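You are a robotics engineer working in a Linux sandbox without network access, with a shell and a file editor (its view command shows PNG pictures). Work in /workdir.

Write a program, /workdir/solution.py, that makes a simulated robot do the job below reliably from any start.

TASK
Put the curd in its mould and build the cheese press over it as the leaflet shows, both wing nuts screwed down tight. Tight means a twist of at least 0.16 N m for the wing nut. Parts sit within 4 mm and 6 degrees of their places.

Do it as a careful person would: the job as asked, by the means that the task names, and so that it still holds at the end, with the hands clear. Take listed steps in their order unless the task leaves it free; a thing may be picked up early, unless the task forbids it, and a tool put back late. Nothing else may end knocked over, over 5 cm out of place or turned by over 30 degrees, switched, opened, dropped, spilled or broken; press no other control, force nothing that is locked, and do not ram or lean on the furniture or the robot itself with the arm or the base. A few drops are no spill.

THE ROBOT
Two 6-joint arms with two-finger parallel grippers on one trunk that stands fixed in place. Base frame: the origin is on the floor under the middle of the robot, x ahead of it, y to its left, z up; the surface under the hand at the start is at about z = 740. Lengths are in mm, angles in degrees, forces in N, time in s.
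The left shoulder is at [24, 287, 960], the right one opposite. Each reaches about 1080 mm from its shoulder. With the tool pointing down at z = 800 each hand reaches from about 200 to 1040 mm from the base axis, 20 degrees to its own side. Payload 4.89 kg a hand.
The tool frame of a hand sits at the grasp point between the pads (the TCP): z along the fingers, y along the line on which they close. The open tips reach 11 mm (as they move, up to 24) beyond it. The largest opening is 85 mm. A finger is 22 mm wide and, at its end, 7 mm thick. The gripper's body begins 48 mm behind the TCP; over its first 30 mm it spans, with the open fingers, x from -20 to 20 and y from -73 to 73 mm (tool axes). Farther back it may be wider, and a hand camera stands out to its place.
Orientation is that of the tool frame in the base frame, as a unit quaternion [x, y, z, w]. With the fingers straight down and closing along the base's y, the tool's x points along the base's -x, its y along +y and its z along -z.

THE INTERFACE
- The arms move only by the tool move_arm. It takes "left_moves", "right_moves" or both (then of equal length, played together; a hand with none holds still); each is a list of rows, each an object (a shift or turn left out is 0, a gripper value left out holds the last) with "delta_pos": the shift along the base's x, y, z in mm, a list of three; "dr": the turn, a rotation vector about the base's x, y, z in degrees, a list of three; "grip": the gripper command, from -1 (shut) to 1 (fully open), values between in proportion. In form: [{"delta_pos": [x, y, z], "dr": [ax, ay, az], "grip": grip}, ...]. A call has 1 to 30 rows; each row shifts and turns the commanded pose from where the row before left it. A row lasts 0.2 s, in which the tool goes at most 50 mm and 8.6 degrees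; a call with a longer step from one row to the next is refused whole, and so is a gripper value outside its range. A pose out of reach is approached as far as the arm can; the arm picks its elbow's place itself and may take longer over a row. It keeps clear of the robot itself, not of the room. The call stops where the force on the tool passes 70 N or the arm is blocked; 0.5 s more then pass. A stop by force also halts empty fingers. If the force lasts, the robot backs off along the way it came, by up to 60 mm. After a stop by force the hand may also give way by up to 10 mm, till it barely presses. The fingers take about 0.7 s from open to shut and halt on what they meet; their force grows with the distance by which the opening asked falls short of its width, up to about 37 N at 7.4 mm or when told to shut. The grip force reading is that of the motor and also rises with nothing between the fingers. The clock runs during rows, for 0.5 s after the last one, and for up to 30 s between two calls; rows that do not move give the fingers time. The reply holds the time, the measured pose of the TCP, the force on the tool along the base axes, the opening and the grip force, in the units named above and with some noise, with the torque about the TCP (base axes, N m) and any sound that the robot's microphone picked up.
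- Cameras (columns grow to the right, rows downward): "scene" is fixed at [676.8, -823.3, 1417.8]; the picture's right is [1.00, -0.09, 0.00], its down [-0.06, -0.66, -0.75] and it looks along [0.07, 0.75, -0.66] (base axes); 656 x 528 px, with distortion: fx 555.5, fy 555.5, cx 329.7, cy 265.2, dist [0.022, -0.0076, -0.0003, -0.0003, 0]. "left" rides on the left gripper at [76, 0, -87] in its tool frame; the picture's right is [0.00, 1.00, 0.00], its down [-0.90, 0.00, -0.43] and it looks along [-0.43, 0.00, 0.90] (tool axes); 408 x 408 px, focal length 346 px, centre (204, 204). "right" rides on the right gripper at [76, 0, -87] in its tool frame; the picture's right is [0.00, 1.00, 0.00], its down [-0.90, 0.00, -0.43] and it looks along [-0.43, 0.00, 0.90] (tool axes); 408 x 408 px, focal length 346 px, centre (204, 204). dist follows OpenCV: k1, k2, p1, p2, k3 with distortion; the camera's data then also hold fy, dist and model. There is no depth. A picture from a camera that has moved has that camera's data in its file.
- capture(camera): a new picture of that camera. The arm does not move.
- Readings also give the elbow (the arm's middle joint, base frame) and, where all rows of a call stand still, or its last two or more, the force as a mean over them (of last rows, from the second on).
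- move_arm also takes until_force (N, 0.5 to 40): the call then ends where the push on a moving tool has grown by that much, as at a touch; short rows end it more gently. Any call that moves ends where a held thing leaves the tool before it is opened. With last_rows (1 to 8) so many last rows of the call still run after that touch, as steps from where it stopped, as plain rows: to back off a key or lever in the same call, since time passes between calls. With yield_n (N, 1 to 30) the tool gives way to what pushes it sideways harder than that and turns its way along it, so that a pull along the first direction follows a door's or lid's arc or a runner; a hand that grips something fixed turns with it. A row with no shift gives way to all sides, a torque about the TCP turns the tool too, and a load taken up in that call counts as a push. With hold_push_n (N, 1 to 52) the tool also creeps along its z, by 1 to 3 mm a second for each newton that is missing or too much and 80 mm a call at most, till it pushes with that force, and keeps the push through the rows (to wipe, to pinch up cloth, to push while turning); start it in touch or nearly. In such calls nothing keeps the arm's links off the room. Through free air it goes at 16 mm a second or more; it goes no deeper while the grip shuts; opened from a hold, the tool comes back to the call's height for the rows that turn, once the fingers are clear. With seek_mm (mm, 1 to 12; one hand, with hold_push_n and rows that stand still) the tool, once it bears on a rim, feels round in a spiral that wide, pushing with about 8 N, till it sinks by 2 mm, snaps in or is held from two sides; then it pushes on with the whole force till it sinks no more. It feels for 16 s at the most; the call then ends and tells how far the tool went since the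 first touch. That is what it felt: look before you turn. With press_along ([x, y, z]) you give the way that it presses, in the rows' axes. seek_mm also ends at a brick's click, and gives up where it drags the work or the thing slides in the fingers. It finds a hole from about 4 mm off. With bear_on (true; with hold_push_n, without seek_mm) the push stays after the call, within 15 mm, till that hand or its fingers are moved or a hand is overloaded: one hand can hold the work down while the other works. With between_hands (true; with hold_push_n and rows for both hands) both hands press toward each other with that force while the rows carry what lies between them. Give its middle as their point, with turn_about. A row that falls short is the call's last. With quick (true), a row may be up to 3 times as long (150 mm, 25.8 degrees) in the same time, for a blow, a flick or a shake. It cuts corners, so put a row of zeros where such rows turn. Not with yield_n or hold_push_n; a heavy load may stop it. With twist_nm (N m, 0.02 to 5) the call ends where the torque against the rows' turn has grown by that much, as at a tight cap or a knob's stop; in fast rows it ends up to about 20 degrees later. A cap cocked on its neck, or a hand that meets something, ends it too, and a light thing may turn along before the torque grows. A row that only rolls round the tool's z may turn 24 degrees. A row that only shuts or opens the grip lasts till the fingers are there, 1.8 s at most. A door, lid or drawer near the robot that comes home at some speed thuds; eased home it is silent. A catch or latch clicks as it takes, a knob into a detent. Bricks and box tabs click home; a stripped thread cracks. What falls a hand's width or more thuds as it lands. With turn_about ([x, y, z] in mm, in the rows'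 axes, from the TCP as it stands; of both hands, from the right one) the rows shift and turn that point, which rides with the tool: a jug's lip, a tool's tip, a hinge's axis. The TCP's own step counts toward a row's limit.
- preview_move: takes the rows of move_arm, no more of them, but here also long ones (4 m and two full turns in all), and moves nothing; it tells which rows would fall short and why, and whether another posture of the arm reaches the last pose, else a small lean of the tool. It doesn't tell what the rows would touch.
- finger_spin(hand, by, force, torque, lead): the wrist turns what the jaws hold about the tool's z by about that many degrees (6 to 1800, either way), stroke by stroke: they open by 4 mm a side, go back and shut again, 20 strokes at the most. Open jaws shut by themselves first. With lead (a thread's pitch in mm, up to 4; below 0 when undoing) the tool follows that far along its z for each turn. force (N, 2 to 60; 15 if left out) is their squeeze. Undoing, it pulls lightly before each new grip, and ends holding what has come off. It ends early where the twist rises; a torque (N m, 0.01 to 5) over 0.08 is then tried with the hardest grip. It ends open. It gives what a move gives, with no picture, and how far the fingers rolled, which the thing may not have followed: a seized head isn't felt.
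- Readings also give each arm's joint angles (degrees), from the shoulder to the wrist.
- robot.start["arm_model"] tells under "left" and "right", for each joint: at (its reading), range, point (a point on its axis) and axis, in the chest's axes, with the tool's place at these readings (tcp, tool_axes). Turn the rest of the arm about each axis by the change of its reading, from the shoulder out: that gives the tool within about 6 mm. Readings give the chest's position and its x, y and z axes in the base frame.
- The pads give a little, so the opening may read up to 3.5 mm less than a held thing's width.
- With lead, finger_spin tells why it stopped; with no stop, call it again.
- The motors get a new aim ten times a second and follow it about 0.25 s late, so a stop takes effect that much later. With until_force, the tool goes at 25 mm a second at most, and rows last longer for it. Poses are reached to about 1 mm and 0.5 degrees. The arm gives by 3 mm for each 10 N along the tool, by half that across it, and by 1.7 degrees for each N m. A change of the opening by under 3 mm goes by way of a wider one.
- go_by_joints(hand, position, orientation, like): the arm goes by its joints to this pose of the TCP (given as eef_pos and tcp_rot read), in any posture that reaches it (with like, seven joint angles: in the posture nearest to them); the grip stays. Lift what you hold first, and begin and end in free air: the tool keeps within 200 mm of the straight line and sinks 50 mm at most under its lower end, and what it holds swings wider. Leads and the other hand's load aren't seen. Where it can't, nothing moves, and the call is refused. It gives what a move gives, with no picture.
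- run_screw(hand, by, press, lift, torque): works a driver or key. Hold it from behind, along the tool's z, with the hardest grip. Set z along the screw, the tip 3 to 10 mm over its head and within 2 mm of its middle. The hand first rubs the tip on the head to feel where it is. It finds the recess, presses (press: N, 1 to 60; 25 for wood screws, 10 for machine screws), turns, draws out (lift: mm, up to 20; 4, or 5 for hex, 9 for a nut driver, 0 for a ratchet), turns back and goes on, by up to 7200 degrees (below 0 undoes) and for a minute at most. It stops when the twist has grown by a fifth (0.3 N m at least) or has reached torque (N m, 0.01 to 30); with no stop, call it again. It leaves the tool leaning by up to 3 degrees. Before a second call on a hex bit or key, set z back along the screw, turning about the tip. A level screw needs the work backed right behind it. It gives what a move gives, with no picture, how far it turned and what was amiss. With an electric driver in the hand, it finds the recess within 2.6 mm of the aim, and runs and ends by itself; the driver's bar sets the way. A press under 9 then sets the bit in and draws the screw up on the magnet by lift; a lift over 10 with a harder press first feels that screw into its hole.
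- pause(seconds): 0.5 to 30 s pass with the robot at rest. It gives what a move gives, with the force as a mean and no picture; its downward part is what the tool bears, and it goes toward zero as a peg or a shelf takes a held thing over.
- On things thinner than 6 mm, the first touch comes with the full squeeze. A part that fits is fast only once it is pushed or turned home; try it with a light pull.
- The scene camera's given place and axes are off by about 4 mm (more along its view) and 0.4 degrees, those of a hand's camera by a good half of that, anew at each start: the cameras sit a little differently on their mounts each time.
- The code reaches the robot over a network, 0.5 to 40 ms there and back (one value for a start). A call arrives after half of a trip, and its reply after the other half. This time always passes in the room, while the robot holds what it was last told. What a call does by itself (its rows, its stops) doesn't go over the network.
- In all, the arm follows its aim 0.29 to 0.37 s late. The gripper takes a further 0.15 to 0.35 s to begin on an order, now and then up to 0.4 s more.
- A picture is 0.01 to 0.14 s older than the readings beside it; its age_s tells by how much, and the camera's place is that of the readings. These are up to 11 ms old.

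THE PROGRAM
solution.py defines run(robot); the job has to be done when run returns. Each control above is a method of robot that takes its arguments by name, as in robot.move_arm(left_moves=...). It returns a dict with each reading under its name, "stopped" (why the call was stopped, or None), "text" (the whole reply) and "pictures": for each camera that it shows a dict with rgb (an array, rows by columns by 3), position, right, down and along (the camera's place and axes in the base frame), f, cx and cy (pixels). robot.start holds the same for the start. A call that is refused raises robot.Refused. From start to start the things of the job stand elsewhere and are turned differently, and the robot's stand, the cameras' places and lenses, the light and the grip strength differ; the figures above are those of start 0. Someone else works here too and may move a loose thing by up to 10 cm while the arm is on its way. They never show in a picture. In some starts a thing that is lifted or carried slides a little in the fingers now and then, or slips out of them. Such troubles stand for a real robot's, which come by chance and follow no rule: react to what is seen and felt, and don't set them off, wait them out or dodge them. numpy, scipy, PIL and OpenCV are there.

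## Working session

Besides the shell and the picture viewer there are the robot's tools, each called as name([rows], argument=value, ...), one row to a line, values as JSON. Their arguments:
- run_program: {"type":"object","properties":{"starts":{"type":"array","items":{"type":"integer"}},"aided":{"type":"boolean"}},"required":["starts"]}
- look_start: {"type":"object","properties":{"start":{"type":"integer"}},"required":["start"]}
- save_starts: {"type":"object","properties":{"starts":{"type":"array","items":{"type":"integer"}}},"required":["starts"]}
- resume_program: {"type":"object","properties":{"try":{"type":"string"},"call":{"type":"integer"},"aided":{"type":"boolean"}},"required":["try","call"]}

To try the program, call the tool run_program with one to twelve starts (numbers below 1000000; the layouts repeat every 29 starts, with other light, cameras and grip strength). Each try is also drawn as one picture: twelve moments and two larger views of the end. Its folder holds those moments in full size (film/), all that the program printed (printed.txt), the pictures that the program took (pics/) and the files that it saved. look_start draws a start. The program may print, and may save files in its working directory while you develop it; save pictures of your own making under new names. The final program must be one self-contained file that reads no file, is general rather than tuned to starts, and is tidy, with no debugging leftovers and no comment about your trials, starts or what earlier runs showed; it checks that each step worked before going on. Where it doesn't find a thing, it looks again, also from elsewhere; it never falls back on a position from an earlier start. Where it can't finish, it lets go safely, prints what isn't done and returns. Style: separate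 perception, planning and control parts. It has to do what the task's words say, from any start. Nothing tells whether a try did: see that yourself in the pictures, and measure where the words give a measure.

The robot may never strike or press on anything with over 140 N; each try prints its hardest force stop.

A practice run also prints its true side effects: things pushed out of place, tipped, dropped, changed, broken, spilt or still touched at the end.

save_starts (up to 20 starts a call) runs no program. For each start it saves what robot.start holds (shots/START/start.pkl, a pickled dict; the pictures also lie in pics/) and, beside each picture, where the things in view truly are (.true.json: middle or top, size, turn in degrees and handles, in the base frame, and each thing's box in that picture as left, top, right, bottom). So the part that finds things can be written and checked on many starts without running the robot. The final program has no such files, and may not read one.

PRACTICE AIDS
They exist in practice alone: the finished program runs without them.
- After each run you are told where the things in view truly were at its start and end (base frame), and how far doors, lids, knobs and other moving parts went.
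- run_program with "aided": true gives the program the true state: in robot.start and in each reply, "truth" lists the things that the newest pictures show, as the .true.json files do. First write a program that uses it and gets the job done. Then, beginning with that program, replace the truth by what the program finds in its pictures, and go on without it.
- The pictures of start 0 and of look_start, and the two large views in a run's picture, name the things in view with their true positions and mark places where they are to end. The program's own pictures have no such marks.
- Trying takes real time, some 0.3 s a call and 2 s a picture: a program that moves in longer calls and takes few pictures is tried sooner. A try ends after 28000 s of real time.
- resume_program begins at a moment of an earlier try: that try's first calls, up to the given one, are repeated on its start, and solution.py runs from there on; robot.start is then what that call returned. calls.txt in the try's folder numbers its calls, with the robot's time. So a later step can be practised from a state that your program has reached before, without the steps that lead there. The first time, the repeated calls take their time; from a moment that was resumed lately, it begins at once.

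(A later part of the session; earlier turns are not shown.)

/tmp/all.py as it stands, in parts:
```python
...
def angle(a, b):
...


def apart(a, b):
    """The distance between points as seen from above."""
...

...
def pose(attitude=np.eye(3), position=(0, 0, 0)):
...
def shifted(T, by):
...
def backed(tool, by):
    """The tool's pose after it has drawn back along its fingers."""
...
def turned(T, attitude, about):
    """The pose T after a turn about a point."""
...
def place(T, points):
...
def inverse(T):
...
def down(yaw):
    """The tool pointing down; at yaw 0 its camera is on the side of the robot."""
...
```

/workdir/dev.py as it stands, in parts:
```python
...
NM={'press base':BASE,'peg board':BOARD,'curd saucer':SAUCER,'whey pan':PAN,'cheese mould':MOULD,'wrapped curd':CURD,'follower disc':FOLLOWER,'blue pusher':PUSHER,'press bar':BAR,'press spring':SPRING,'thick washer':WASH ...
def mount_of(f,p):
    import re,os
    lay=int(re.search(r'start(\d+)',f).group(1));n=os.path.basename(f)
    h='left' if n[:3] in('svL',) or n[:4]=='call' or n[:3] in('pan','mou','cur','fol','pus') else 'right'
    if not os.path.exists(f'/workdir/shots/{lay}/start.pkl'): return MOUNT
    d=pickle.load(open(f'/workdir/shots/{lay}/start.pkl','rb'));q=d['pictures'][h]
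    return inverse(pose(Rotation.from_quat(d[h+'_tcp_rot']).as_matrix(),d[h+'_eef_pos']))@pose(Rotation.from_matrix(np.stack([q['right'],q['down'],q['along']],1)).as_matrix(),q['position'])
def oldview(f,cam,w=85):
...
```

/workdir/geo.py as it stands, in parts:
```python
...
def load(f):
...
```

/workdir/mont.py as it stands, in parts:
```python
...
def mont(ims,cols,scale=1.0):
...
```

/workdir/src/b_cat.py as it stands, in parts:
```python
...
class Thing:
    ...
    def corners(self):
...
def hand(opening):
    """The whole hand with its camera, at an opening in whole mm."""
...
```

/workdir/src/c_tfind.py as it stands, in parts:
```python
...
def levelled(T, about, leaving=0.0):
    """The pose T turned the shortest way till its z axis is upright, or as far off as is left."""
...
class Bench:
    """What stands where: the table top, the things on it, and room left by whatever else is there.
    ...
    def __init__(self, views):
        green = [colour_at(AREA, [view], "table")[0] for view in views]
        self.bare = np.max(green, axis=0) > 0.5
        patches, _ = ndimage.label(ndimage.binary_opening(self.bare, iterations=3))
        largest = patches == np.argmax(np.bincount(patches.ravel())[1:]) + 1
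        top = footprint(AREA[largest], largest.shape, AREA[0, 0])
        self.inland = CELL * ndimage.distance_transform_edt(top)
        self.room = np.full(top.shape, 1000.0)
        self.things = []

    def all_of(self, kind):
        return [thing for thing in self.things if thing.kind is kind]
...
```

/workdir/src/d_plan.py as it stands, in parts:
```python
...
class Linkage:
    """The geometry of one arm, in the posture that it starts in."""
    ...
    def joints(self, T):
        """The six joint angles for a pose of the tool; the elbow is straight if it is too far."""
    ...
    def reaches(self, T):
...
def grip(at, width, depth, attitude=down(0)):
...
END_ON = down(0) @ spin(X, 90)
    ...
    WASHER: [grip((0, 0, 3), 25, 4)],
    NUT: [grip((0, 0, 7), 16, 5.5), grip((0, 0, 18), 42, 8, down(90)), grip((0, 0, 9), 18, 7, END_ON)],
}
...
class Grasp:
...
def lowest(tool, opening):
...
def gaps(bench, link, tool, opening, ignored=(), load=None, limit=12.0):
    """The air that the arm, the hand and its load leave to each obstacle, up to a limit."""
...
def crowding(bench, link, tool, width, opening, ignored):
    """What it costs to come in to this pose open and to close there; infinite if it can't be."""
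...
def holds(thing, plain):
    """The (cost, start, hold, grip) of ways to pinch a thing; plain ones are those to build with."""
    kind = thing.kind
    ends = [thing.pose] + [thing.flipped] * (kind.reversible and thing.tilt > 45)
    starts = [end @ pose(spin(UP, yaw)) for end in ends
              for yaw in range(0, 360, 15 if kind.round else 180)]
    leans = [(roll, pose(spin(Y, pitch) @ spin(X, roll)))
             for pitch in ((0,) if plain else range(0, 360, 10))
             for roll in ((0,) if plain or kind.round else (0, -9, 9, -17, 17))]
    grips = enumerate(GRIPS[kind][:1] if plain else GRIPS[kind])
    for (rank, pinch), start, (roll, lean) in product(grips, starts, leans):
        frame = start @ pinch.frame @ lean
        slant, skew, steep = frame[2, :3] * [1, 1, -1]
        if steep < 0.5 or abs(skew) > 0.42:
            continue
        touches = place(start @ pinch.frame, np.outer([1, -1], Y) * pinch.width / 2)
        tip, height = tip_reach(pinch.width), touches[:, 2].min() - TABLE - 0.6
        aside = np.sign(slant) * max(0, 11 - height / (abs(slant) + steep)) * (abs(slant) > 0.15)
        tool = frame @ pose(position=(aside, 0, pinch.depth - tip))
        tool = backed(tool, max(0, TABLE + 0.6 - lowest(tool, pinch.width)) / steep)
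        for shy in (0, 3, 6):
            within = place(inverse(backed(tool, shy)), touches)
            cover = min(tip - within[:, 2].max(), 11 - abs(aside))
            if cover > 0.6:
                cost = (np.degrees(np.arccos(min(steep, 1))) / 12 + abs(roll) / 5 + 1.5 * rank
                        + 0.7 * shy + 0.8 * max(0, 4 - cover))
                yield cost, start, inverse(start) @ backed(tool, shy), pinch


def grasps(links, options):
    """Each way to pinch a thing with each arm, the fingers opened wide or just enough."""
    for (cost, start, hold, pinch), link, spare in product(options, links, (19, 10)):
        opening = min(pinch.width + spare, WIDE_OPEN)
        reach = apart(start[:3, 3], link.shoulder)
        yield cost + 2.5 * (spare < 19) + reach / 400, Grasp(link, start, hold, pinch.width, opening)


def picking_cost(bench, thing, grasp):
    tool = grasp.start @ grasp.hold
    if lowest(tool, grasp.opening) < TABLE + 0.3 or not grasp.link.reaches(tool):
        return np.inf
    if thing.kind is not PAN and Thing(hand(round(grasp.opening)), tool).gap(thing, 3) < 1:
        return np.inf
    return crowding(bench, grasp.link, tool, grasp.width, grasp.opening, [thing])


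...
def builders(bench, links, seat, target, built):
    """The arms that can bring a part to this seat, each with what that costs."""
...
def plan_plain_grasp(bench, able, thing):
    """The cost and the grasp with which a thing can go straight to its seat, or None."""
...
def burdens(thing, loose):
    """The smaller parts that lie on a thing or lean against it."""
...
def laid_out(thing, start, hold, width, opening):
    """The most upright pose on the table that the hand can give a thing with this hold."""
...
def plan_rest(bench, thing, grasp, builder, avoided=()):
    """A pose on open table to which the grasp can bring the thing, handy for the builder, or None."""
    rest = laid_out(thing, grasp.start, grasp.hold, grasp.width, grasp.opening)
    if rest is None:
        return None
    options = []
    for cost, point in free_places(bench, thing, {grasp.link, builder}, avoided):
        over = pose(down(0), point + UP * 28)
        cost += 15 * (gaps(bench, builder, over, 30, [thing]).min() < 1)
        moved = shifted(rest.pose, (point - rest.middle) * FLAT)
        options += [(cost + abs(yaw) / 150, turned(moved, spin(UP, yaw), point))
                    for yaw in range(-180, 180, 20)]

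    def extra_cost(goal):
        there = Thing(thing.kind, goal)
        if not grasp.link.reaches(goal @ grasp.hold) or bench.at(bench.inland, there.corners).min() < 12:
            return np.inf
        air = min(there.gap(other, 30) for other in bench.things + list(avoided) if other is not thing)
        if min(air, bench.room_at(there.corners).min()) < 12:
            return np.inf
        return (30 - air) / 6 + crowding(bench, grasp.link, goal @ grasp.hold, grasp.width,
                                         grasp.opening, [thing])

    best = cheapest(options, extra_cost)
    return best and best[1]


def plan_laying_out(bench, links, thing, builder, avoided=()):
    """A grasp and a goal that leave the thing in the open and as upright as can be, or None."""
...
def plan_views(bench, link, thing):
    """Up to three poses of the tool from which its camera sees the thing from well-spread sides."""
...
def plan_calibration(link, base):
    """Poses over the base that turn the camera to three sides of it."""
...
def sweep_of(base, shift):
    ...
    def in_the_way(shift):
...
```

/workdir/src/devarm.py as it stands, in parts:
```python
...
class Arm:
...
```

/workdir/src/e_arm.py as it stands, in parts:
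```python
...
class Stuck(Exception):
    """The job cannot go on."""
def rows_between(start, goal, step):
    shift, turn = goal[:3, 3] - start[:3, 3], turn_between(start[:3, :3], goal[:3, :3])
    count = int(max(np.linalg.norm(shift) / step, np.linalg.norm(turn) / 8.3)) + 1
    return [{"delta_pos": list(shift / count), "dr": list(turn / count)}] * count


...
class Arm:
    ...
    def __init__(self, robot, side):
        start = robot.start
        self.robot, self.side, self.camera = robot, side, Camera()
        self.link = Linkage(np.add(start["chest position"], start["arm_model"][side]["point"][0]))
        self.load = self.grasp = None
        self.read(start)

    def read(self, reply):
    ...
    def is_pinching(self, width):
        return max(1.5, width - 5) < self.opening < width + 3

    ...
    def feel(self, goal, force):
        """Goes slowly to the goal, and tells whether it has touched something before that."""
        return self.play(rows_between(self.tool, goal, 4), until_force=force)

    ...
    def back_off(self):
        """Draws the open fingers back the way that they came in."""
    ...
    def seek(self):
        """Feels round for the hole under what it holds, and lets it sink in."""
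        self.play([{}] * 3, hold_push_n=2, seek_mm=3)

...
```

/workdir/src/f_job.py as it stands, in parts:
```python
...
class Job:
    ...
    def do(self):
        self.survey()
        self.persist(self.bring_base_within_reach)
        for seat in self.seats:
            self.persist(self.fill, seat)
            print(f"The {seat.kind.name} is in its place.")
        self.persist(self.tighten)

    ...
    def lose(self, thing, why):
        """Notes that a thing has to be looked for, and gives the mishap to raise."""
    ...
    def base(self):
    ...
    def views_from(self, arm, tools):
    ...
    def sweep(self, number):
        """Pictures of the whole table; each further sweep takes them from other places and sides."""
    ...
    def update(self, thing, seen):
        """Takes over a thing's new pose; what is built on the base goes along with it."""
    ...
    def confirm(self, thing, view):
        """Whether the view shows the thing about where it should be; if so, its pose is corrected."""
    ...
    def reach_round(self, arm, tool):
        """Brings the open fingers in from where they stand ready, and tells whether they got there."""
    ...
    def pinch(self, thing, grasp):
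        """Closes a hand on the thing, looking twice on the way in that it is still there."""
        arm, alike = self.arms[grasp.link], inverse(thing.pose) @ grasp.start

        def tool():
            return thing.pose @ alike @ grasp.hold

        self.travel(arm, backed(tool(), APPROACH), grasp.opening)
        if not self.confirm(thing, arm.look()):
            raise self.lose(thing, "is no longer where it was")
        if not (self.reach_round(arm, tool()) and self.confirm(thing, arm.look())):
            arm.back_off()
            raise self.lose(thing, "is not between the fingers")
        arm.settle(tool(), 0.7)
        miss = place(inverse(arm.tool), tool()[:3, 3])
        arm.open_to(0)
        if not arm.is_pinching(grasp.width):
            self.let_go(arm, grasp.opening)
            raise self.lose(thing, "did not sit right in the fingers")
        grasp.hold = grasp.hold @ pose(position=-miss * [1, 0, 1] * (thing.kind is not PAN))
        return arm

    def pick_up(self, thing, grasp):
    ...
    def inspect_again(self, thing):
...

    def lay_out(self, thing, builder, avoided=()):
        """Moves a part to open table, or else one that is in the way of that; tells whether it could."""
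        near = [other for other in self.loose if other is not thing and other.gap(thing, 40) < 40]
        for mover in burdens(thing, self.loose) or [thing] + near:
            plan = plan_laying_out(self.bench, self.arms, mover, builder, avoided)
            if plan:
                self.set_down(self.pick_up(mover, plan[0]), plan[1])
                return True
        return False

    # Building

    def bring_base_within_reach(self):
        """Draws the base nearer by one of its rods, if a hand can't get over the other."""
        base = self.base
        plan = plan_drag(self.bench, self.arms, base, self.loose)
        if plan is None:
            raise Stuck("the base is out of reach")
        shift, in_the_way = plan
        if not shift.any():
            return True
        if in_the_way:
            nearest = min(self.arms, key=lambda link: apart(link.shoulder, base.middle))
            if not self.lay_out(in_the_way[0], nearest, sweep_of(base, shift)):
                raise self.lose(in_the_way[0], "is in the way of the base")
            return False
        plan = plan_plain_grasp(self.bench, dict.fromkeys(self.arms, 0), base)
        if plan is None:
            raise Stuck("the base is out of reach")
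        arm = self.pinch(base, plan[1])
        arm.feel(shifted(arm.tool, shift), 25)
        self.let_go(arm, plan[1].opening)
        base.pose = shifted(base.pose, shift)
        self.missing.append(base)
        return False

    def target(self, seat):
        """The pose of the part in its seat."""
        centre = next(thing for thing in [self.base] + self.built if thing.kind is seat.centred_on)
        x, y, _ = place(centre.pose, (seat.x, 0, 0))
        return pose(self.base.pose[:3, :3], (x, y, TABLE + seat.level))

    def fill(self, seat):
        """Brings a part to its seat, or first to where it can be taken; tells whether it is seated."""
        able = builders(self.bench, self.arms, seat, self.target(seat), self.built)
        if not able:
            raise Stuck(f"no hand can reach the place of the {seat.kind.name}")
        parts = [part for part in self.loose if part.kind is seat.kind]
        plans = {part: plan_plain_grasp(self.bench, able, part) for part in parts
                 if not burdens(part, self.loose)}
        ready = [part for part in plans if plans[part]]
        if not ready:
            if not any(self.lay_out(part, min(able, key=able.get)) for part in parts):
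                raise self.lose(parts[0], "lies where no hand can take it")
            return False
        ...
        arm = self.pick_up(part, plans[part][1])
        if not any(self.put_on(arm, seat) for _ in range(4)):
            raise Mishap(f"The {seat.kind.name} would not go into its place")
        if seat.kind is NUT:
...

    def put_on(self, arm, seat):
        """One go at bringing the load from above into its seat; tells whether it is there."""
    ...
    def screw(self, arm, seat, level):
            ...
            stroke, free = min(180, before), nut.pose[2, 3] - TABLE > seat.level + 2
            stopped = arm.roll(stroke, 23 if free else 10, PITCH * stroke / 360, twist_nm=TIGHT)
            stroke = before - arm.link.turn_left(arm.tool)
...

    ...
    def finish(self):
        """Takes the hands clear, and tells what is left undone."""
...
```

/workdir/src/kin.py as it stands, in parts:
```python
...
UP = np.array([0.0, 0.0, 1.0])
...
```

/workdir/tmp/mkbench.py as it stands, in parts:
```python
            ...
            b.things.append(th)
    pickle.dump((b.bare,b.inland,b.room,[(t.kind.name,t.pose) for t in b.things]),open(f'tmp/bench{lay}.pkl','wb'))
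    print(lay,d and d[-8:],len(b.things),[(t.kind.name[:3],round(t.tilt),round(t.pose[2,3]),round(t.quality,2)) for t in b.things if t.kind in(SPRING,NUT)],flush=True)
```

```bash
cd /workdir && export OMP_NUM_THREADS=1 OPENBLAS_NUM_THREADS=1 && cat > tmp/mock.py <<'E'
exec(open('dev.py').read())
KINDS={k.name:k for k in list(NM.values())+[PEG]}
class Refused(Exception): pass
def load_bench(lay):
    b=Bench.__new__(Bench);b.bare,b.inland,b.room,th=pickle.load(open(f'tmp/bench{lay}.pkl','rb'));b.things=[Thing(KINDS[n],p,0.8) for n,p in th];return b
class Mock:
    Refused=Refused
    def __init__(s):
        s.T={'left':pose(down(0),(593,139,1030)),'right':pose(down(0),(611,-456,1090))};s.w={'left':85.,'right':85.};s.clock=0;s.calls=0;s.m=0;s.width=0;s.pinched=None;s.notes=[]
        s.start=dict(s.reply(),**{'chest position':[0,0,960],'arm_model':{'left':{'point':[[60,420,0]]},'right':{'point':[[60,-420,0]]}}})
    def reply(s,stopped=None):
        r={'stopped':stopped}
        for h in s.T: r.update({h+'_tcp_rot':Rotation.from_matrix(s.T[h][:3,:3]).as_quat(),h+'_eef_pos':s.T[h][:3,3].copy(),h+'_opening':s.w[h],h+'_moment':[0,0,s.m]})
        return r
    def pause(s,seconds): s.clock+=seconds;s.calls+=1;return s.reply()
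    def note(s,t):
        if t not in s.notes: s.notes.append(t)
    def move_arm(s,left_moves=None,right_moves=None,**k):
        h='left' if left_moves else 'right';rows=left_moves or right_moves;assert 1<=len(rows)<=30;s.calls+=1;s.clock+=0.5
        arm=[a for a in job.arms.values() if a.side==h][0];s.m=0
        for r in rows:
            d=np.array(r.get('delta_pos',[0,0,0.]));dr=np.array(r.get('dr',[0,0,0.]));s.clock+=0.2
            assert np.linalg.norm(d)<=50 and (np.linalg.norm(dr)<=8.6 or (np.linalg.norm(dr)<=24 and angle(abs(dr@s.T[h][:3,2])*s.T[h][:3,2],dr*np.sign(dr@s.T[h][:3,2]))<.5)),r
            T=s.T[h]=pose(Rotation.from_rotvec(dr,degrees=True).as_matrix()@s.T[h][:3,:3],s.T[h][:3,3]+d)
            if 'grip' in r:
                assert -1<=r['grip']<=1,r
                w=(r['grip']+1)*42.5;w=w if w>0 else (16 if s.pinched is None or job.seats[-2].part and not job.seats[-1].part and s.pinched is job.seats[-2].part else s.width);s.clock+=0.7*(abs(w-s.w[h])>1);s.w[h]=w
            q=arm.link.joints(T)
            if np.any(q<arm.link.LOW-[3,3,5,3,3,6]) or np.any(q>arm.link.HIGH+[3,3,3,3,3,6]): s.note(f'reach {h} {STAGE[0]} {np.flatnonzero((q<arm.link.LOW)|(q>arm.link.HIGH))}')
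            ld=arm.load and Thing(arm.load.kind,T@inverse(arm.grasp.hold))
            if np.linalg.norm(d)>5 or np.linalg.norm(dr)>4 and 'twist_nm' not in k and 'hold_push_n' not in k:
                ign=[arm.load,s.pinched];g=gaps(job.bench,arm.link,T,s.w[h],ign,ld,limit=4)
                if g.min()<0.5:
                    names=[t.kind.name for t in job.bench.things if t not in ign]+['fixture','fixture-arm','table-arm'];s.note(f'hit {names[np.argmin(g)]} {STAGE[0]} {g.min():.0f}')
            if 'until_force' in k and ld:
                if ld.corners[:,2].min()<TABLE-0.01 and d[2]<0:
                    s.T[h]=shifted(T,UP*(TABLE-ld.corners[:,2].min()));return s.reply('touch')
                if ld.kind is NUT and ld.pose[2,3]<958 and ld.pose[2,3]>940: s.T[h]=shifted(T,UP*(958-ld.pose[2,3]));return s.reply('touch')
                if ld.kind is NUT and d[2]>0 and 950<ld.pose[2,3]<965: return s.reply('pull')
            if 'twist_nm' in k:
                s.turned=getattr(s,'turned',{});key=tuple((T[:2,3]/40).round());s.turned[key]=s.turned.get(key,0)+np.linalg.norm(dr)
                if s.turned[key]>9/PITCH*360: s.m=0.22;return s.reply('twist')
        return s.reply()
STAGE=['']
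def refit(thing,views,others): return Thing(thing.kind,thing.pose.copy(),0.8)
def refit_held(thing,view,others): return Thing(thing.kind,thing.pose.copy(),0.8)
def recognise(guess,views,others=()):
    t=min([t for t in ALL if t.kind is guess.kind],key=lambda t:np.linalg.norm(t.middle-guess.middle));p=t.pose
    if t.tilt<12: p=levelled(p,t.middle);p[2,3]=TABLE if p[2,3]<TABLE+6 else p[2,3]
    return Thing(t.kind,p.copy(),0.8)
def look(s): s.pause();s.robot.clock+=0;s.robot.pics=getattr(s.robot,'pics',0)+1;return None
Arm.look=look
def survey(s):
    s.sweep(0);s.bench=B
    for link,arm in s.arms.items(): s.views_from(arm,plan_calibration(link,s.base))
    for t in list(B.things):
        if t.kind in(SPRING,NUT): STAGE[0]='inspect';n=[len(plan_views(B,l,t)) for l in s.arms];max(n)<3 and robot.note(f'views {n}');s.inspect_again(t)
Job.survey=survey
Job.search=lambda s,kind,near=None,views=None:recognise(Thing(kind,pose(position=near-kind.solid.middle)),None)
_p=Job.pinch
def pinch(s,thing,grasp):
    robot.width=grasp.width;robot.pinched=thing;tool=grasp.start@grasp.hold;STAGE[0]=thing.kind.name
    g=gaps(s.bench,grasp.link,tool,grasp.opening,[thing]).min()
    OUT.append(f"{thing.kind.name.split()[-1][:4]}{'LR'[int(grasp.link.side<0)]}"+(f'(t{thing.tilt:.0f},l{angle(tool[:3,2],-UP):.0f},w{grasp.width:.0f})' if thing.tilt>.5 or tool[2,2]>-.99 and thing.kind is not PAN else '')+(f'[g{g:.1f}]' if g<4 else ''))
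    return _p(s,thing,grasp)
Job.pinch=pinch
_s=Job.set_down
def set_down(s,arm,goal): OUT.append(f'>{Thing(arm.load.kind,goal).tilt:.0f}');_s(s,arm,goal)
Job.set_down=set_down
_t=Job.tighten
def tighten(s): robot.pinched=None;robot.width=16;STAGE[0]='tighten';return _t(s)
Job.tighten=tighten
_print=print
def print(*a):
    if not a[0].endswith(('in its place.','N m.')): OUT.append('{'+a[0]+'}')
for lay in map(int,sys.argv[1:]):
    B=load_bench(lay);ALL=list(B.things);robot=Mock();OUT=[];t0=time.time();STAGE[0]='survey'
    job=Job(robot);job.bench=B
    try: job.do()
    except (Mishap,Stuck) as e: OUT.append(f'STOP {e}')
    job.finish()
    _print(lay,f'cpu {time.time()-t0:.0f} sim {robot.clock:.0f} calls {robot.calls} pics {robot.pics}',' '.join(OUT).replace('{The press is built and tight.}','OK'),robot.notes,flush=True)
E
timeout 550 python3 tmp/mock.py 24 19 2>&1 | tail -20 | cut -c1-900
```

```text
         ~~~~~~^^
  File "/workdir/src/f_job.py", line 24, in do
    self.persist(self.fill, seat)
    ~~~~~~~~~~~~^^^^^^^^^^^^^^^^^
  File "/workdir/src/f_job.py", line 34, in persist
    if step(*arguments):
       ~~~~^^^^^^^^^^^^
  File "/workdir/src/f_job.py", line 325, in fill
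    plans = {part: plan_plain_grasp(self.bench, able, part) for part in parts
                   ~~~~~~~~~~~~~~~~^^^^^^^^^^^^^^^^^^^^^^^^
  File "/workdir/src/d_plan.py", line 227, in plan_plain_grasp
    options = [(cost + able[grasp.link], grasp) for cost, grasp in grasps(able, holds(thing, True))]
                                                                   ~~~~~~^^^^^^^^^^^^^^^^^^^^^^^^^^
  File "/workdir/src/d_plan.py", line 188, in grasps
    for (cost, start, hold, pinch), link, spare in product(options, links, (19, 10)):
                                                   ~~~~~~~^^^^^^^^^^^^^^^^^^^^^^^^^^
  File "/workdir/src/d_plan.py", line 160, in holds
    ends = [thing.pose] + [thing.flipped] * (kind.reversible and thing.tilt > 45)
                          ~~~~~~~~~~~~~~~~^~~~~~~~~~~~~~~~~~~~~~~~~~~~~~~~~~~~~~~
TypeError: can't multiply sequence by non-int of type 'numpy.bool'
```

```bash
cd /workdir && export OMP_NUM_THREADS=1 OPENBLAS_NUM_THREADS=1 && sed -i 's/    ends = \[thing.pose\] + \[thing.flipped\] \* (kind.reversible and thing.tilt > 45)/    ends = [thing.pose, thing.flipped] if kind.reversible and thing.tilt > 45 else [thing.pose]/' src/d_plan.py && timeout 550 python3 tmp/mock.py 24 19 2>&1 | tail -8 | cut -c1-900
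```

```text
24 cpu 20 sim 769 calls 396 pics 79 panL moulL curdL follL pushL barR spriR spriR barR washR washR nutL nutR OK []
19 cpu 22 sim 412 calls 194 pics 64 panL moulL curdL follL pushL barR[g1.0] spriR spriR(t89,l30,w18) >0 spriR {The bar lies where no hand can take it.} {The bar lies where no hand can take it.} {The bar lies where no hand can take it.} {The bar lies where no hand can take it.} {The bar lies where no hand can take it.} {The bar lies where no hand can take it.} {The bar lies where no hand can take it.} {The bar lies where no hand can take it.} {The bar lies where no hand can take it.} STOP a step has failed too often {Not done: fitting a bar, fitting a washer, fitting a washer, fitting a wing nut, fitting a wing nut, tightening a wing nut, tightening a wing nut.} []
```

```bash
cd /workdir && export OMP_NUM_THREADS=1 OPENBLAS_NUM_THREADS=1 && sed -i "s/    if not a\[0\].endswith(('in its place.','N m.')): OUT.append/    if not a[0].endswith(('in its place.','N m.')) and not a[0].startswith('Not done') and '{'+a[0]+'}' not in OUT[-1:]: OUT.append/" tmp/mock.py && (timeout 570 python3 tmp/mock.py $(seq 0 2 28) > tmp/o0.txt 2>&1 &  timeout 570 python3 tmp/mock.py $(seq 1 2 27) > tmp/o1.txt 2>&1; wait); cat tmp/o0.txt tmp/o1.txt | sort -n | sed 's/panL moulL curdL follL pushL/5L/; s/calls [0-9]* pics [0-9]*//' | cut -c1-330
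```

```text
0 cpu 23 sim 824  5L barR spriR spriR barR washR washR nutR nutR(t118,l48,w42) >10 nutL OK []
1 cpu 27 sim 928  5L barR spriR spriL(t0,l10,w18) >0 spriL barR(t0,l9,w32) >0 barR washR washL nutR nutL >0 nutL OK []
2 cpu 28 sim 905  5L nutR(t0,l13,w42) >0 barR spriR spriR[g3.6] barR(t0,l10,w32) >0 barL washR washR nutR nutR(t0,l10,w16) >0 nutR OK []
3 cpu 32 sim 1007  panL moulL curdR follL pushL spriR >0 barR spriR spriL nutR(t29,l20,w42) >0 barR washR washR >0 washL(t0,l10,w25) >0 washL nutR nutR(t0,l20,w42) >0 nutL OK []
4 cpu 26 sim 844  5L barR spriL spriR nutR >0 barR washR washR nutL nutR OK []
5 cpu 25 sim 874  5L barR spriL spriR barR washR washR nutL >0 nutR nutR(t0,l20,w16) >0 nutR OK []
6 cpu 29 sim 975  baseR panL moulL curdR follL pushL barR spriR spriL nutR >0 barR washR washR >0 washL nutR nutR >0 nutL OK []
7 cpu 23 sim 824  baseL 5L barR spriR spriL barR washR washR nutR[g2.2] nutR(t0,l10,w16) >0 nutR OK []
8 cpu 26 sim 415  5L spriR >0 barR spriR spriR {The bar lies where no hand can take it.} STOP a step has failed too often []
9 cpu 29 sim 817  5L barR spriL spriL(t89,l30,w18) >0 spriL barR washR washR nutR nutR OK []
10 cpu 41 sim 1043  panL moulL curdL(t0,l10,w57) >0 curdL follL(t0,l10,w14) >0 follL pushL(t0,l20,w46) >0 pushL barR spriR spriR(t0,l20,w18) >0 spriL barR washR washR >0 washL nutR nutR(t0,l20,w42) >0 nutL OK []
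11 cpu 23 sim 848  5L barR spriR spriR nutL(t45,l55,w16)[g1.7] >0 barR washR washR nutR nutL OK []
12 cpu 30 sim 923  panL moulL curdR(t0,l20,w57) >0 curdR follL pushL barR spriR spriL barR washR washR nutR nutL(t0,l10,w16)[g0.9] >0 nutL OK []
13 cpu 32 sim 1173  baseL 5L spriR >0 barR >0 barL spriL spriL(t0,l50,w18) >0 spriL barR >0 barL washR >0 washL washR >0 washL nutR(t0,l10,w16) >0 nutL nutR >0 nutL OK []
14 cpu 26 sim 988  baseL 5L barR >0 barL[g3.1] spriR spriR >0 spriL barR >0 barL washL washL nutL nutR(t0,l20,w42) >0 nutL OK []
15 cpu 24 sim 895  panR moulL curdR(t0,l20,w57) >0 curdR follL pushL barR spriR spriR nutR >0 barR washR washR nutR nutR OK []
16 cpu 20 sim 1047  panL >0 baseR 5L barR spriL spriR nutL(t87,l9,w42) >20 barR washR >0 washL washR nutR(t0,l10,w16) >0 nutL nutL(t20,l5,w42) >0 nutR OK []
17 cpu 25 sim 1055  5L nutR(t13,l17,w16) >10 barR >0 barL spriL spriL(t0,l20,w18)[g3.2] >0 spriL barR >0 barL washL washR >0 washL nutL nutR(t9,l12,w16) >9 nutL OK []
18 cpu 21 sim 1095  panL moulL curdR follL(t0,l20,w59) >0 follL pushL barR spriR spriL(t0,l40,w18) >0 spriL barR(t0,l20,w32) >0 barR washR washR >0 washL nutR nutL(t118,l38,w42) >20 nutL(t20,l0,w42) >0 nutL OK []
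19 cpu 16 sim 412  5L barR[g1.0] spriR spriR(t89,l30,w18) >0 spriR {The bar lies where no hand can take it.} STOP a step has failed too often []
20 cpu 16 sim 806  5L barR spriR spriR(t89,l30,w18) >0 spriR barR washR washR nutR nutR OK []
21 cpu 27 sim 631  5L barR spriR spriR barL(t0,l10,w32) >0 barL washR washL nutR {The wing nut lies where no hand can take it.} STOP a step has failed too often []
22 cpu 15 sim 801  5L barR spriR spriR barR washR washR nutR[g2.9] nutR(t90,l30,w42) >0 nutR OK []
23 cpu 13 sim 793  baseL 5L barL spriR spriR barR washR washR nutR nutR OK []
24 cpu 14 sim 769  5L barR spriR spriR barR washR washR nutL nutR OK []
25 cpu 17 sim 818  5L barR spriR spriL barR washR washL nutR nutL OK []
26 cpu 16 sim 890  5L barL spriR spriR(t90,l10,w18) >20 spriL(t20,l0,w18) >0 spriL barR washR washL nutR nutL OK []
27 cpu 15 sim 884  panL moulR curdR follR pushL >0 pushR barR spriR spriR barR(t0,l10,w32) >0 barR washR washR nutR nutR(t0,l20,w16) >0 nutR OK []
28 cpu 14 sim 928  panL moulL curdL(t0,l10,w57) >0 curdL follL pushL barR >0 barL spriL spriR barR(t0,l10,w32) >0 barL washL washR nutL nutR OK []
```

```bash
cd /workdir && export OMP_NUM_THREADS=1 OPENBLAS_NUM_THREADS=1 && cat > tmp/top.py <<'E'
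def topview(b,centre=None,half=None,s=1.0,extra=()):
    x0,x1,y0,y1=(400,1150,-600,620) if centre is None else (centre[0]-half,centre[0]+half,centre[1]-half,centre[1]+half)
    W,H=int((y1-y0)*s),int((x1-x0)*s)
    uu,vv=np.meshgrid(np.arange(W),np.arange(H));P=np.dstack([x1-vv/s,y1-uu/s,uu*0+TABLE])
    im=np.full((H,W,3),60,np.uint8);im[b.at(b.inland,P)>0]=(200,220,200);im[b.at(b.room,P)<=0]=(120,120,200)
    px=lambda p:np.stack([(y1-p[...,1])*s,(x1-p[...,0])*s],-1).round().astype(np.int32)
    for sh in((60,420),(60,-420)): cv2.circle(im,tuple(int(v) for v in px(np.array(sh,float))),int(915*s),(255,120,0),1)
    C={'dark wood':(40,70,110),'grey':(150,150,150),'cream':(150,230,240),'pale wood':(110,170,210),'blue':(200,80,0),'red':(0,0,220),'brass':(0,190,230)}
    for t in sorted(b.things,key=lambda t:t.corners[:,2].max()):
        for pc in t.kind.solid.pieces:
            h=cv2.convexHull(px(place(t.pose,pc)));cv2.fillConvexPoly(im,h,C[t.kind.colour]);cv2.polylines(im,[h],True,(0,0,0),1)
    for t in extra:
        for pc in t.kind.solid.pieces: cv2.polylines(im,[cv2.convexHull(px(place(t.pose,pc)))],True,(255,0,255),1)
    return im
E
python3 - <<'E'
import sys;sys.argv=['x']
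exec(open('tmp/mock.py').read());exec(open('tmp/top.py').read())
ims=[]
for lay in (8,19,21,10,1,18):
    im=topview(load_bench(lay),s=0.5);cv2.putText(im,str(lay),(5,20),0,0.7,(255,255,255),2);ims.append(im)
cv2.imwrite('tmp/a.png',mont(ims,2,1))
E
```

```text
(no output)
```

View /workdir/tmp/a.png

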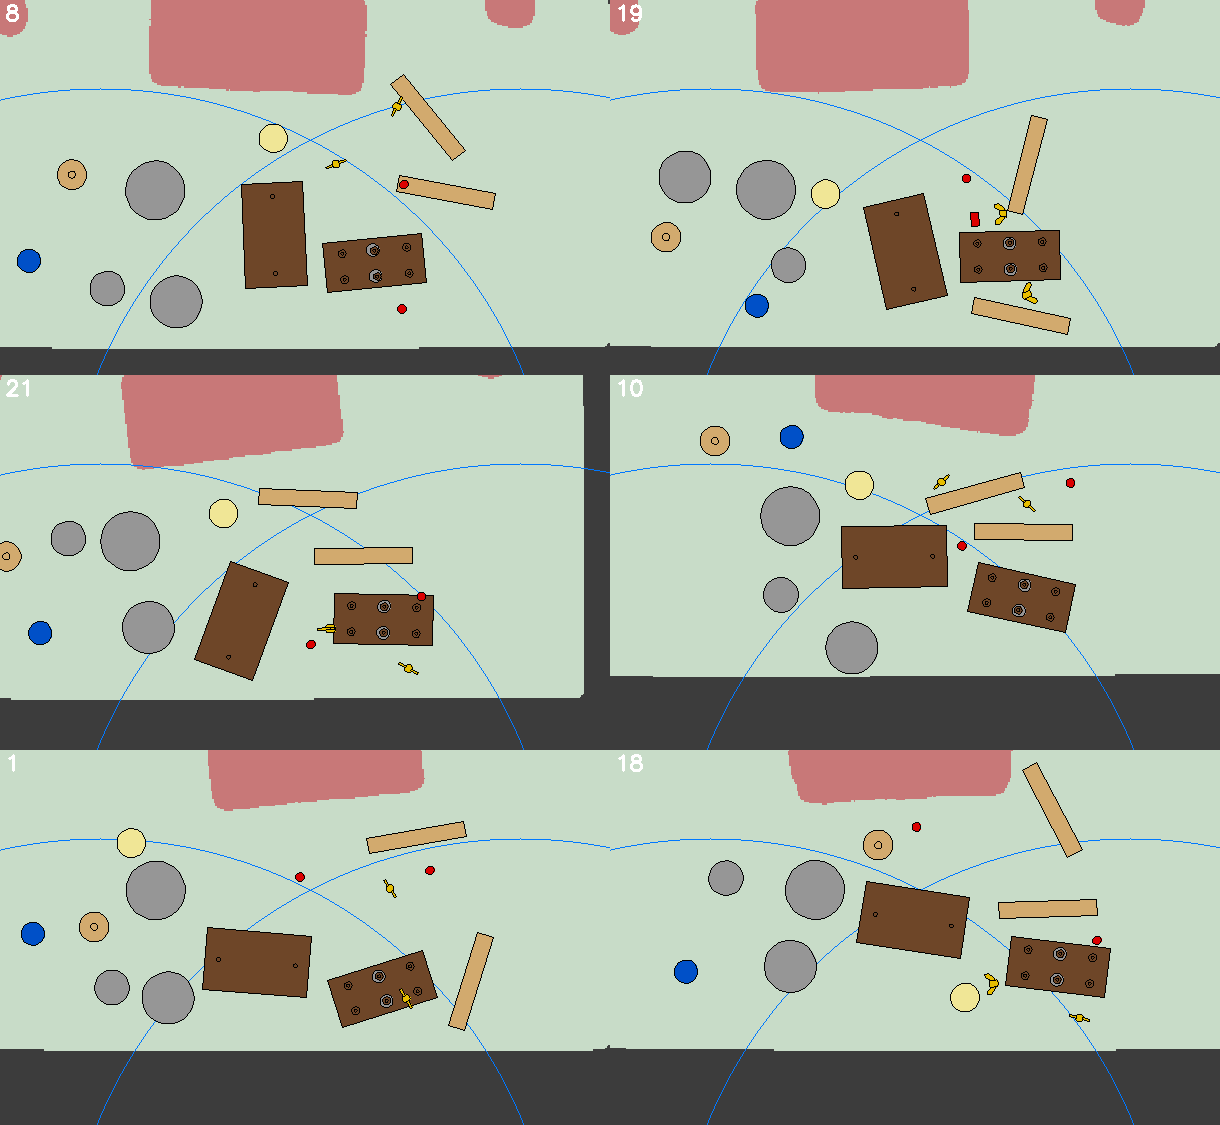

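```bash
cd /workdir && export OMP_NUM_THREADS=1 OPENBLAS_NUM_THREADS=1 && python3 - <<'E'
import sys;sys.argv=['x']
exec(open('tmp/mock.py').read());exec(open('tmp/top.py').read())
from collections import Counter
links=[Linkage(np.array([60,420,960.])),Linkage(np.array([60,-420,960.]))]
ims=[]
for lay,idx in ((8,1),(19,0),(19,1),(21,1),(16,1),(11,0)):
    b=load_bench(lay);t=b.all_of(NUT)[idx]
    b.things=[o for o in b.things if o.kind in(BASE,BOARD,PEG,SAUCER,NUT,BAR)]
    im=topview(b,t.middle,70,2.8);cv2.putText(im,str(lay),(5,20),0,0.7,(255,255,255),2);ims.append(im)
    opts=list(holds(t,False));C=Counter()
    for cost,g in grasps(links,opts):
        tool=g.start@g.hold
        if laid_out(t,g.start,g.hold,g.width,g.opening) is None: C['norest']+=1
        elif lowest(tool,g.opening)<TABLE+.3: C['low']+=1
        elif not g.link.reaches(tool) or not g.link.reaches(backed(tool,APPROACH)): C['reach']+=1
        elif Thing(hand(round(g.opening)),tool).gap(t,3)<1: C['self']+=1
        elif not np.isfinite(picking_cost(b,t,g)):
            names=[o.kind.name for o in b.things if o is not t]+['fix','fixarm','tablearm'];gg=np.minimum(gaps(b,g.link,tool,g.opening,[t]),gaps(b,g.link,tool,g.width,[t]));C[names[np.argmin(gg)]]+=1
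        else: C[f'ok{g.width}']+=1
    _print(lay,t.middle,t.pose[:3,:3].T.round(2).tolist(),len(opts),dict(C))
cv2.imwrite('tmp/a.png',mont(ims,3,1))
E
```

```text
8 [ 937.85 -173.    749.65] [[-0.88, 0.47, -0.06], [-0.47, -0.88, 0.02], [-0.04, 0.05, 1.0]] 190 {'reach': 540, 'bar': 218, 'base': 2}
19 [ 723.5  -160.35  748.37] [[-0.96, -0.07, -0.26], [-0.26, 0.01, 0.97], [-0.07, 1.0, -0.03]] 111 {'base': 54, 'peg board': 50, 'reach': 204, 'bar': 35, 'self': 13, 'low': 88}
19 [ 563.12 -216.98  748.46] [[-0.94, -0.34, -0.0], [-0.15, 0.44, -0.89], [0.3, -0.83, -0.46]] 60 {'norest': 92, 'base': 10, 'peg board': 48, 'bar': 18, 'reach': 14, 'peg': 2, 'low': 56}
21 [643.47 -36.01 752.6 ] [[0.04, -0.62, 0.78], [1.0, 0.02, -0.03], [0.0, 0.78, 0.62]] 153 {'base': 92, 'low': 228, 'peg board': 262, 'ok16': 4, 'reach': 16, 'peg': 6, 'norest': 4}
16 [ 631.02 -303.4   748.5 ] [[0.93, 0.24, 0.26], [0.24, 0.12, -0.96], [-0.26, 0.96, 0.05]] 130 {'reach': 154, 'bar': 140, 'ok42': 106, 'low': 88, 'self': 32}
11 [ 488.68 -330.98  754.61] [[0.71, 0.08, 0.7], [-0.11, 0.99, 0.0], [-0.7, -0.08, 0.71]] 176 {'bar': 272, 'reach': 164, 'ok16': 12, 'norest': 240, 'low': 16}
```

View /workdir/tmp/a.png

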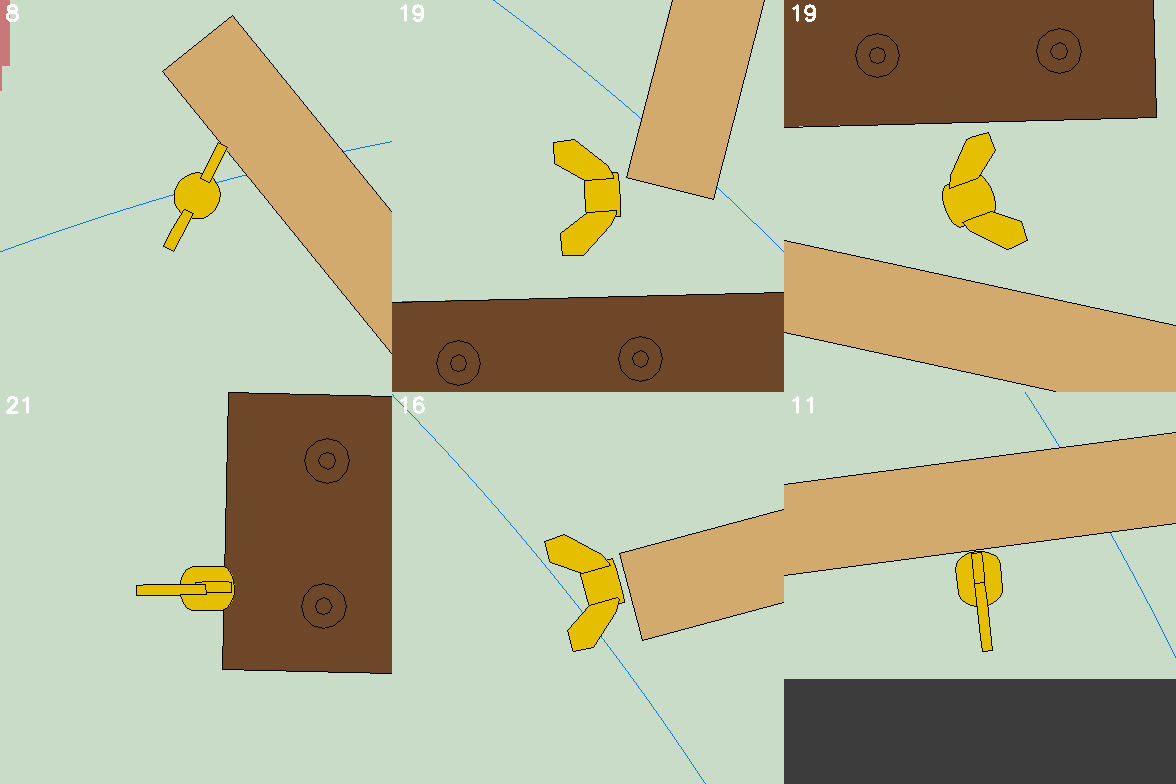

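```bash
cd /workdir && export OMP_NUM_THREADS=1 OPENBLAS_NUM_THREADS=1 && python3 - <<'E'
p='/workdir/src/d_plan.py';s=open(p).read()
s=s.replace("""    NUT: [grip((0, 0, 7), 16, 5.5), grip((0, 0, 18), 42, 8, down(90)), grip((0, 0, 9), 18, 7, END_ON)],""",
"""    NUT: [grip((0, 0, 7), 16, 5.5), grip((0, 0, 18), 42, 8, down(90)), grip((16, 0, 17), 3.6, 4),
          grip((0, 0, 9), 18, 7, END_ON)],""")
a=s.index("        aside = np.sign(slant)");b=s.index("def grasps(")
s=s[:a]+'''        off_table = np.sign(slant) * max(0, 11 - height / (abs(slant) + steep)) * (abs(slant) > 0.15)
        for shy, dodge in product((0, 3, 6), (0,) if plain else (0, -6, 6)):
            tool = frame @ pose(position=(off_table + dodge, 0, pinch.depth - tip))
            tool = backed(tool, shy + max(0, TABLE + 0.6 - lowest(tool, pinch.width)) / steep)
            cover = min(tip - place(inverse(tool), touches)[:, 2].max(), 11 - abs(off_table + dodge))
            if cover > 0.6:
                cost = (np.degrees(np.arccos(min(steep, 1))) / 12 + abs(roll) / 5 + 1.5 * rank
                        + 0.7 * shy + 0.3 * abs(dodge) + 0.8 * max(0, 4 - cover))
                yield cost, start, inverse(start) @ tool, pinch


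'''+s[b:]
s=s.replace("""    if thing.kind is not PAN and Thing(hand(round(grasp.opening)), tool).gap(thing, 3) < 1:
        return np.inf
    return crowding(bench, grasp.link, tool, grasp.width, grasp.opening, [thing])""",
"""    if thing.kind is not PAN and Thing(hand(round(grasp.width + 6)), tool).gap(thing, 3) < 0.3:
        return np.inf
    failures = sum(np.linalg.norm(tool[:3, 3] - failed[:3, 3]) < 6
                   and np.abs(tool - failed)[:3, :3].max() < 0.3 for failed in bench.failed_grasps)
    if failures > 1:
        return np.inf
    return 8 * failures + crowding(bench, grasp.link, tool, grasp.width, grasp.opening, [thing])""")
s=s.replace("""        over = pose(down(0), point + UP * 28)
        cost += 15 * (gaps(bench, builder, over, 30, [thing]).min() < 1)
""","""        cost += 25 * (plan_plain_grasp(bench, {builder: 0}, Thing(thing.kind, pose(position=point))) is None)
""")
open(p,'w').write(s)
p='/workdir/src/c_tfind.py';s=open(p).read()
s=s.replace("""        self.things = []
""","""        self.things = []
        self.failed_grasps = []
""")
open(p,'w').write(s)
p='/workdir/src/e_arm.py';s=open(p).read()
s=s.replace("self.opening < width + 3","self.opening < width + 5")
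open(p,'w').write(s)
p='/workdir/src/f_job.py';s=open(p).read()
a=s.index("    def lay_out(");b=s.index("    # Building")
s=s[:a]+'''    def lay_out(self, thing, avoided=()):
        """Moves a part to open table, handy for the arm that will build it in; tells whether it could."""
        seat = next(seat for seat in self.seats if seat.kind is thing.kind and not seat.part)
        able = self.able(seat) or {link: apart(link.shoulder, self.base.middle) for link in self.arms}
        plan = plan_laying_out(self.bench, self.arms, thing, min(able, key=able.get), avoided)
        if plan:
            self.set_down(self.pick_up(thing, plan[0]), plan[1])
        return bool(plan)

'''+s[b:]
s=s.replace("""            nearest = min(self.arms, key=lambda link: apart(link.shoulder, base.middle))
            if not self.lay_out(in_the_way[0], nearest, sweep_of(base, shift)):
""","""            if not any(self.lay_out(thing, sweep_of(base, shift)) for thing in in_the_way):
""")
s=s.replace("""        centre = next(thing for thing in [self.base] + self.built if thing.kind is seat.centred_on)
""","""        centre = next((part for part in self.built if part.kind is seat.centred_on), self.base)
""")
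a=s.index("    def fill(");b=s.index("        if not any(self.put_on(")
s=s[:a]+'''    def able(self, seat):
        return builders(self.bench, self.arms, seat, self.target(seat), self.built)

    def fetch(self, seat):
        """Picks up a part as it is built in and gives the arm; or moves one to make that possible."""
        able, loose = self.able(seat), self.loose
        if not able:
            raise Stuck(f"no hand can reach the place of the {seat.kind.name}")
        plans = {part: plan_plain_grasp(self.bench, able, part) for part in loose if part.kind is seat.kind}
        parts = sorted(plans, key=lambda part: (plans[part] or [100])[0] + 20 * len(burdens(part, loose)))
        part = parts[0]
        movers = burdens(part, loose)
        if not plans[part]:
            movers += parts + [other for other in loose if other not in parts and other.gap(part, 40) < 40]
        if any(self.lay_out(mover) for mover in movers):
            return None
        if not plans[part]:
            raise self.lose(part, "lies where no hand can take it")
        return self.pick_up(part, plans[part][1])

    def fill(self, seat):
        """Brings a part to its seat, and tells whether it has got that far."""
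        arm = self.fetch(seat)
        if arm is None:
            return False
        part = arm.load
'''+s[b:]
s=s.replace("""        if not (self.reach_round(arm, tool()) and self.confirm(thing, arm.look())):
            arm.back_off()
""","""        self.bench.failed_grasps.append(tool())
        if not (self.reach_round(arm, tool()) and self.confirm(thing, arm.look())):
            arm.back_off()
""")
s=s.replace("""        grasp.hold = grasp.hold @ pose(position=-miss""","""        self.bench.failed_grasps.pop()
        grasp.hold = grasp.hold @ pose(position=-miss""")
open(p,'w').write(s)
p='/workdir/tmp/mock.py';s=open(p).read()
s=s.replace("b.things=[Thing(KINDS[n],p,0.8) for n,p in th];","b.things=[Thing(KINDS[n],p,0.8) for n,p in th];b.failed_grasps=[];").replace("if t.tilt<12:","if t.tilt<25 and t in MOVED or t.tilt<1:").replace("STAGE=['']","STAGE=[''];MOVED=[]").replace("def set_down(s,arm,goal): OUT","def set_down(s,arm,goal): MOVED.append(arm.load);OUT")
open(p,'w').write(s)
E
(timeout 570 python3 tmp/mock.py $(seq 0 2 28) > tmp/o0.txt 2>&1 &  timeout 570 python3 tmp/mock.py $(seq 1 2 27) > tmp/o1.txt 2>&1; wait); cat tmp/o0.txt tmp/o1.txt | sort -n | sed 's/panL moulL curdL follL pushL/5L/; s/calls [0-9]* pics [0-9]*//; s/ OK \[\]//' | cut -c1-330
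```

```text
0 cpu 20 sim 824  5L barR spriR spriR barR washR washR nutR nutR(t118,l48,w42) >10 nutL
1 cpu 22 sim 928  5L barR spriR spriL(t0,l10,w18) >0 spriL barR(t0,l9,w32) >0 barR washR washL nutR nutL >0 nutL
2 cpu 19 sim 889  5L nutR >0 barR spriR spriR[g3.6] barR(t0,l10,w32) >0 barR washR washR nutR nutR(t0,l10,w16) >0 nutR
3 cpu 39 sim 967  panL moulL curdR follL pushL nutR(t29,l3,w16) >10 barR spriR spriR >0 spriL barR washR washR >0 washL nutR nutR(t0,l20,w42) >0 nutL
4 cpu 19 sim 844  5L barR spriL spriR nutR >0 barR washR washR nutL nutR
5 cpu 17 sim 874  5L barR spriL spriR barR washR washR nutL >0 nutR nutR(t0,l20,w16) >0 nutR
6 cpu 21 sim 975  baseR panL moulL curdR follL pushL barR spriR spriL nutR >0 barR washR washR >0 washL nutR nutR >0 nutL
7 cpu 15 sim 824  baseL 5L barR spriR spriL barR washR washR nutR[g2.2] nutR(t0,l10,w16) >0 nutR
8 cpu 19 sim 844  5L spriR >0 barR spriR spriR nutR(t4,l4,w4) >0 barR washR washR nutR nutR
9 cpu 18 sim 817  5L barR spriL spriL(t89,l30,w18) >0 spriL barR washR washR nutR nutR
10 cpu 38 sim 1062  panL moulL curdL(t0,l10,w57) >0 curdL follL(t0,l10,w14) >0 follL pushL(t0,l20,w46) >0 pushL barR spriR spriL(t0,l10,w18) >0 spriL barR washR washR >0 washL nutR nutR(t0,l20,w42) >0 nutL OK ['hit bar spring -0']
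11 cpu 13 sim 811  5L barR spriR spriR nutR(t45,l5,w4) >0 barR washR washR nutR nutR
12 cpu 22 sim 925  panL moulL curdR(t0,l20,w57) >0 curdR follL pushL barR spriR spriL barR washR washR nutR nutL >0 nutL
13 cpu 31 sim 1188  baseL 5L barR >0 barL spriL(t0,l50,w18) >0 spriL spriR >0 spriL barR >0 barL washR >0 washL washR >0 washL nutR(t0,l10,w16) >0 nutL nutR >0 nutL
14 cpu 23 sim 988  baseL 5L barR >0 barL[g3.1] spriR spriR >0 spriL barR >0 barL washL washL nutL nutR(t0,l20,w42) >0 nutL
15 cpu 19 sim 895  panR moulL curdR(t0,l20,w57) >0 curdR follL pushL barR spriR spriR nutR >0 barR washR washR nutR nutR
16 cpu 22 sim 1004  panL >0 baseR 5L barR spriL spriR nutL(t87,l9,w42) >20 barR washR >0 washL washR nutL[g2.6] nutR(t0,l10,w16) >0 nutR
17 cpu 25 sim 1072  5L barR >0 barL spriL spriR >0 spriL nutR(t13,l7,w16) >0 barR >0 barL washL washR >0 washL nutL nutR(t9,l3,w16) >0 nutL
18 cpu 26 sim 1042  panL moulL curdR follL(t0,l20,w59) >0 follL pushL barR spriR spriL(t0,l40,w18) >0 spriL barR(t0,l20,w32) >0 barR washR washR >0 washL nutR nutL(t118,l38,w42) >20 nutL
19 cpu 28 sim 736  5L barR[g1.0] spriR spriR(t89,l30,w18) >0 spriR barR washR washR nutL(t92,l5,w18) >90 nutL(t90,l6,w42) >30 nutL(t30,l12,w42) >0 nutL {The wing nut lies where no hand can take it.} STOP a step has failed too often []
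20 cpu 17 sim 806  5L barR spriR spriR(t89,l30,w18) >0 spriR barR washR washR nutR nutR
21 cpu 16 sim 874  5L barR spriR spriR barL(t0,l10,w32) >0 barL washR washL nutR nutL(t51,l2,w4) >0 nutR
22 cpu 14 sim 801  5L barR spriR spriR barR washR washR nutR[g2.9] nutR(t90,l30,w42) >0 nutR
23 cpu 12 sim 793  baseL 5L barL spriR spriR barR washR washR nutR nutR
24 cpu 13 sim 769  5L barR spriR spriR barR washR washR nutL nutR
25 cpu 15 sim 818  5L barR spriR spriL barR washR washL nutR nutL
26 cpu 18 sim 838  5L barL spriR spriR(t90,l10,w18) >20 spriL barR washR washL nutR nutL
27 cpu 17 sim 884  panL moulR curdR follR pushL >0 pushR barR spriR spriR barR(t0,l10,w32) >0 barR washR washR nutR nutR(t0,l20,w16) >0 nutR
28 cpu 16 sim 928  panL moulL curdL(t0,l10,w57) >0 curdL follL pushL barR >0 barL spriL spriR barR(t0,l10,w32) >0 barL washL washR nutL nutR
```

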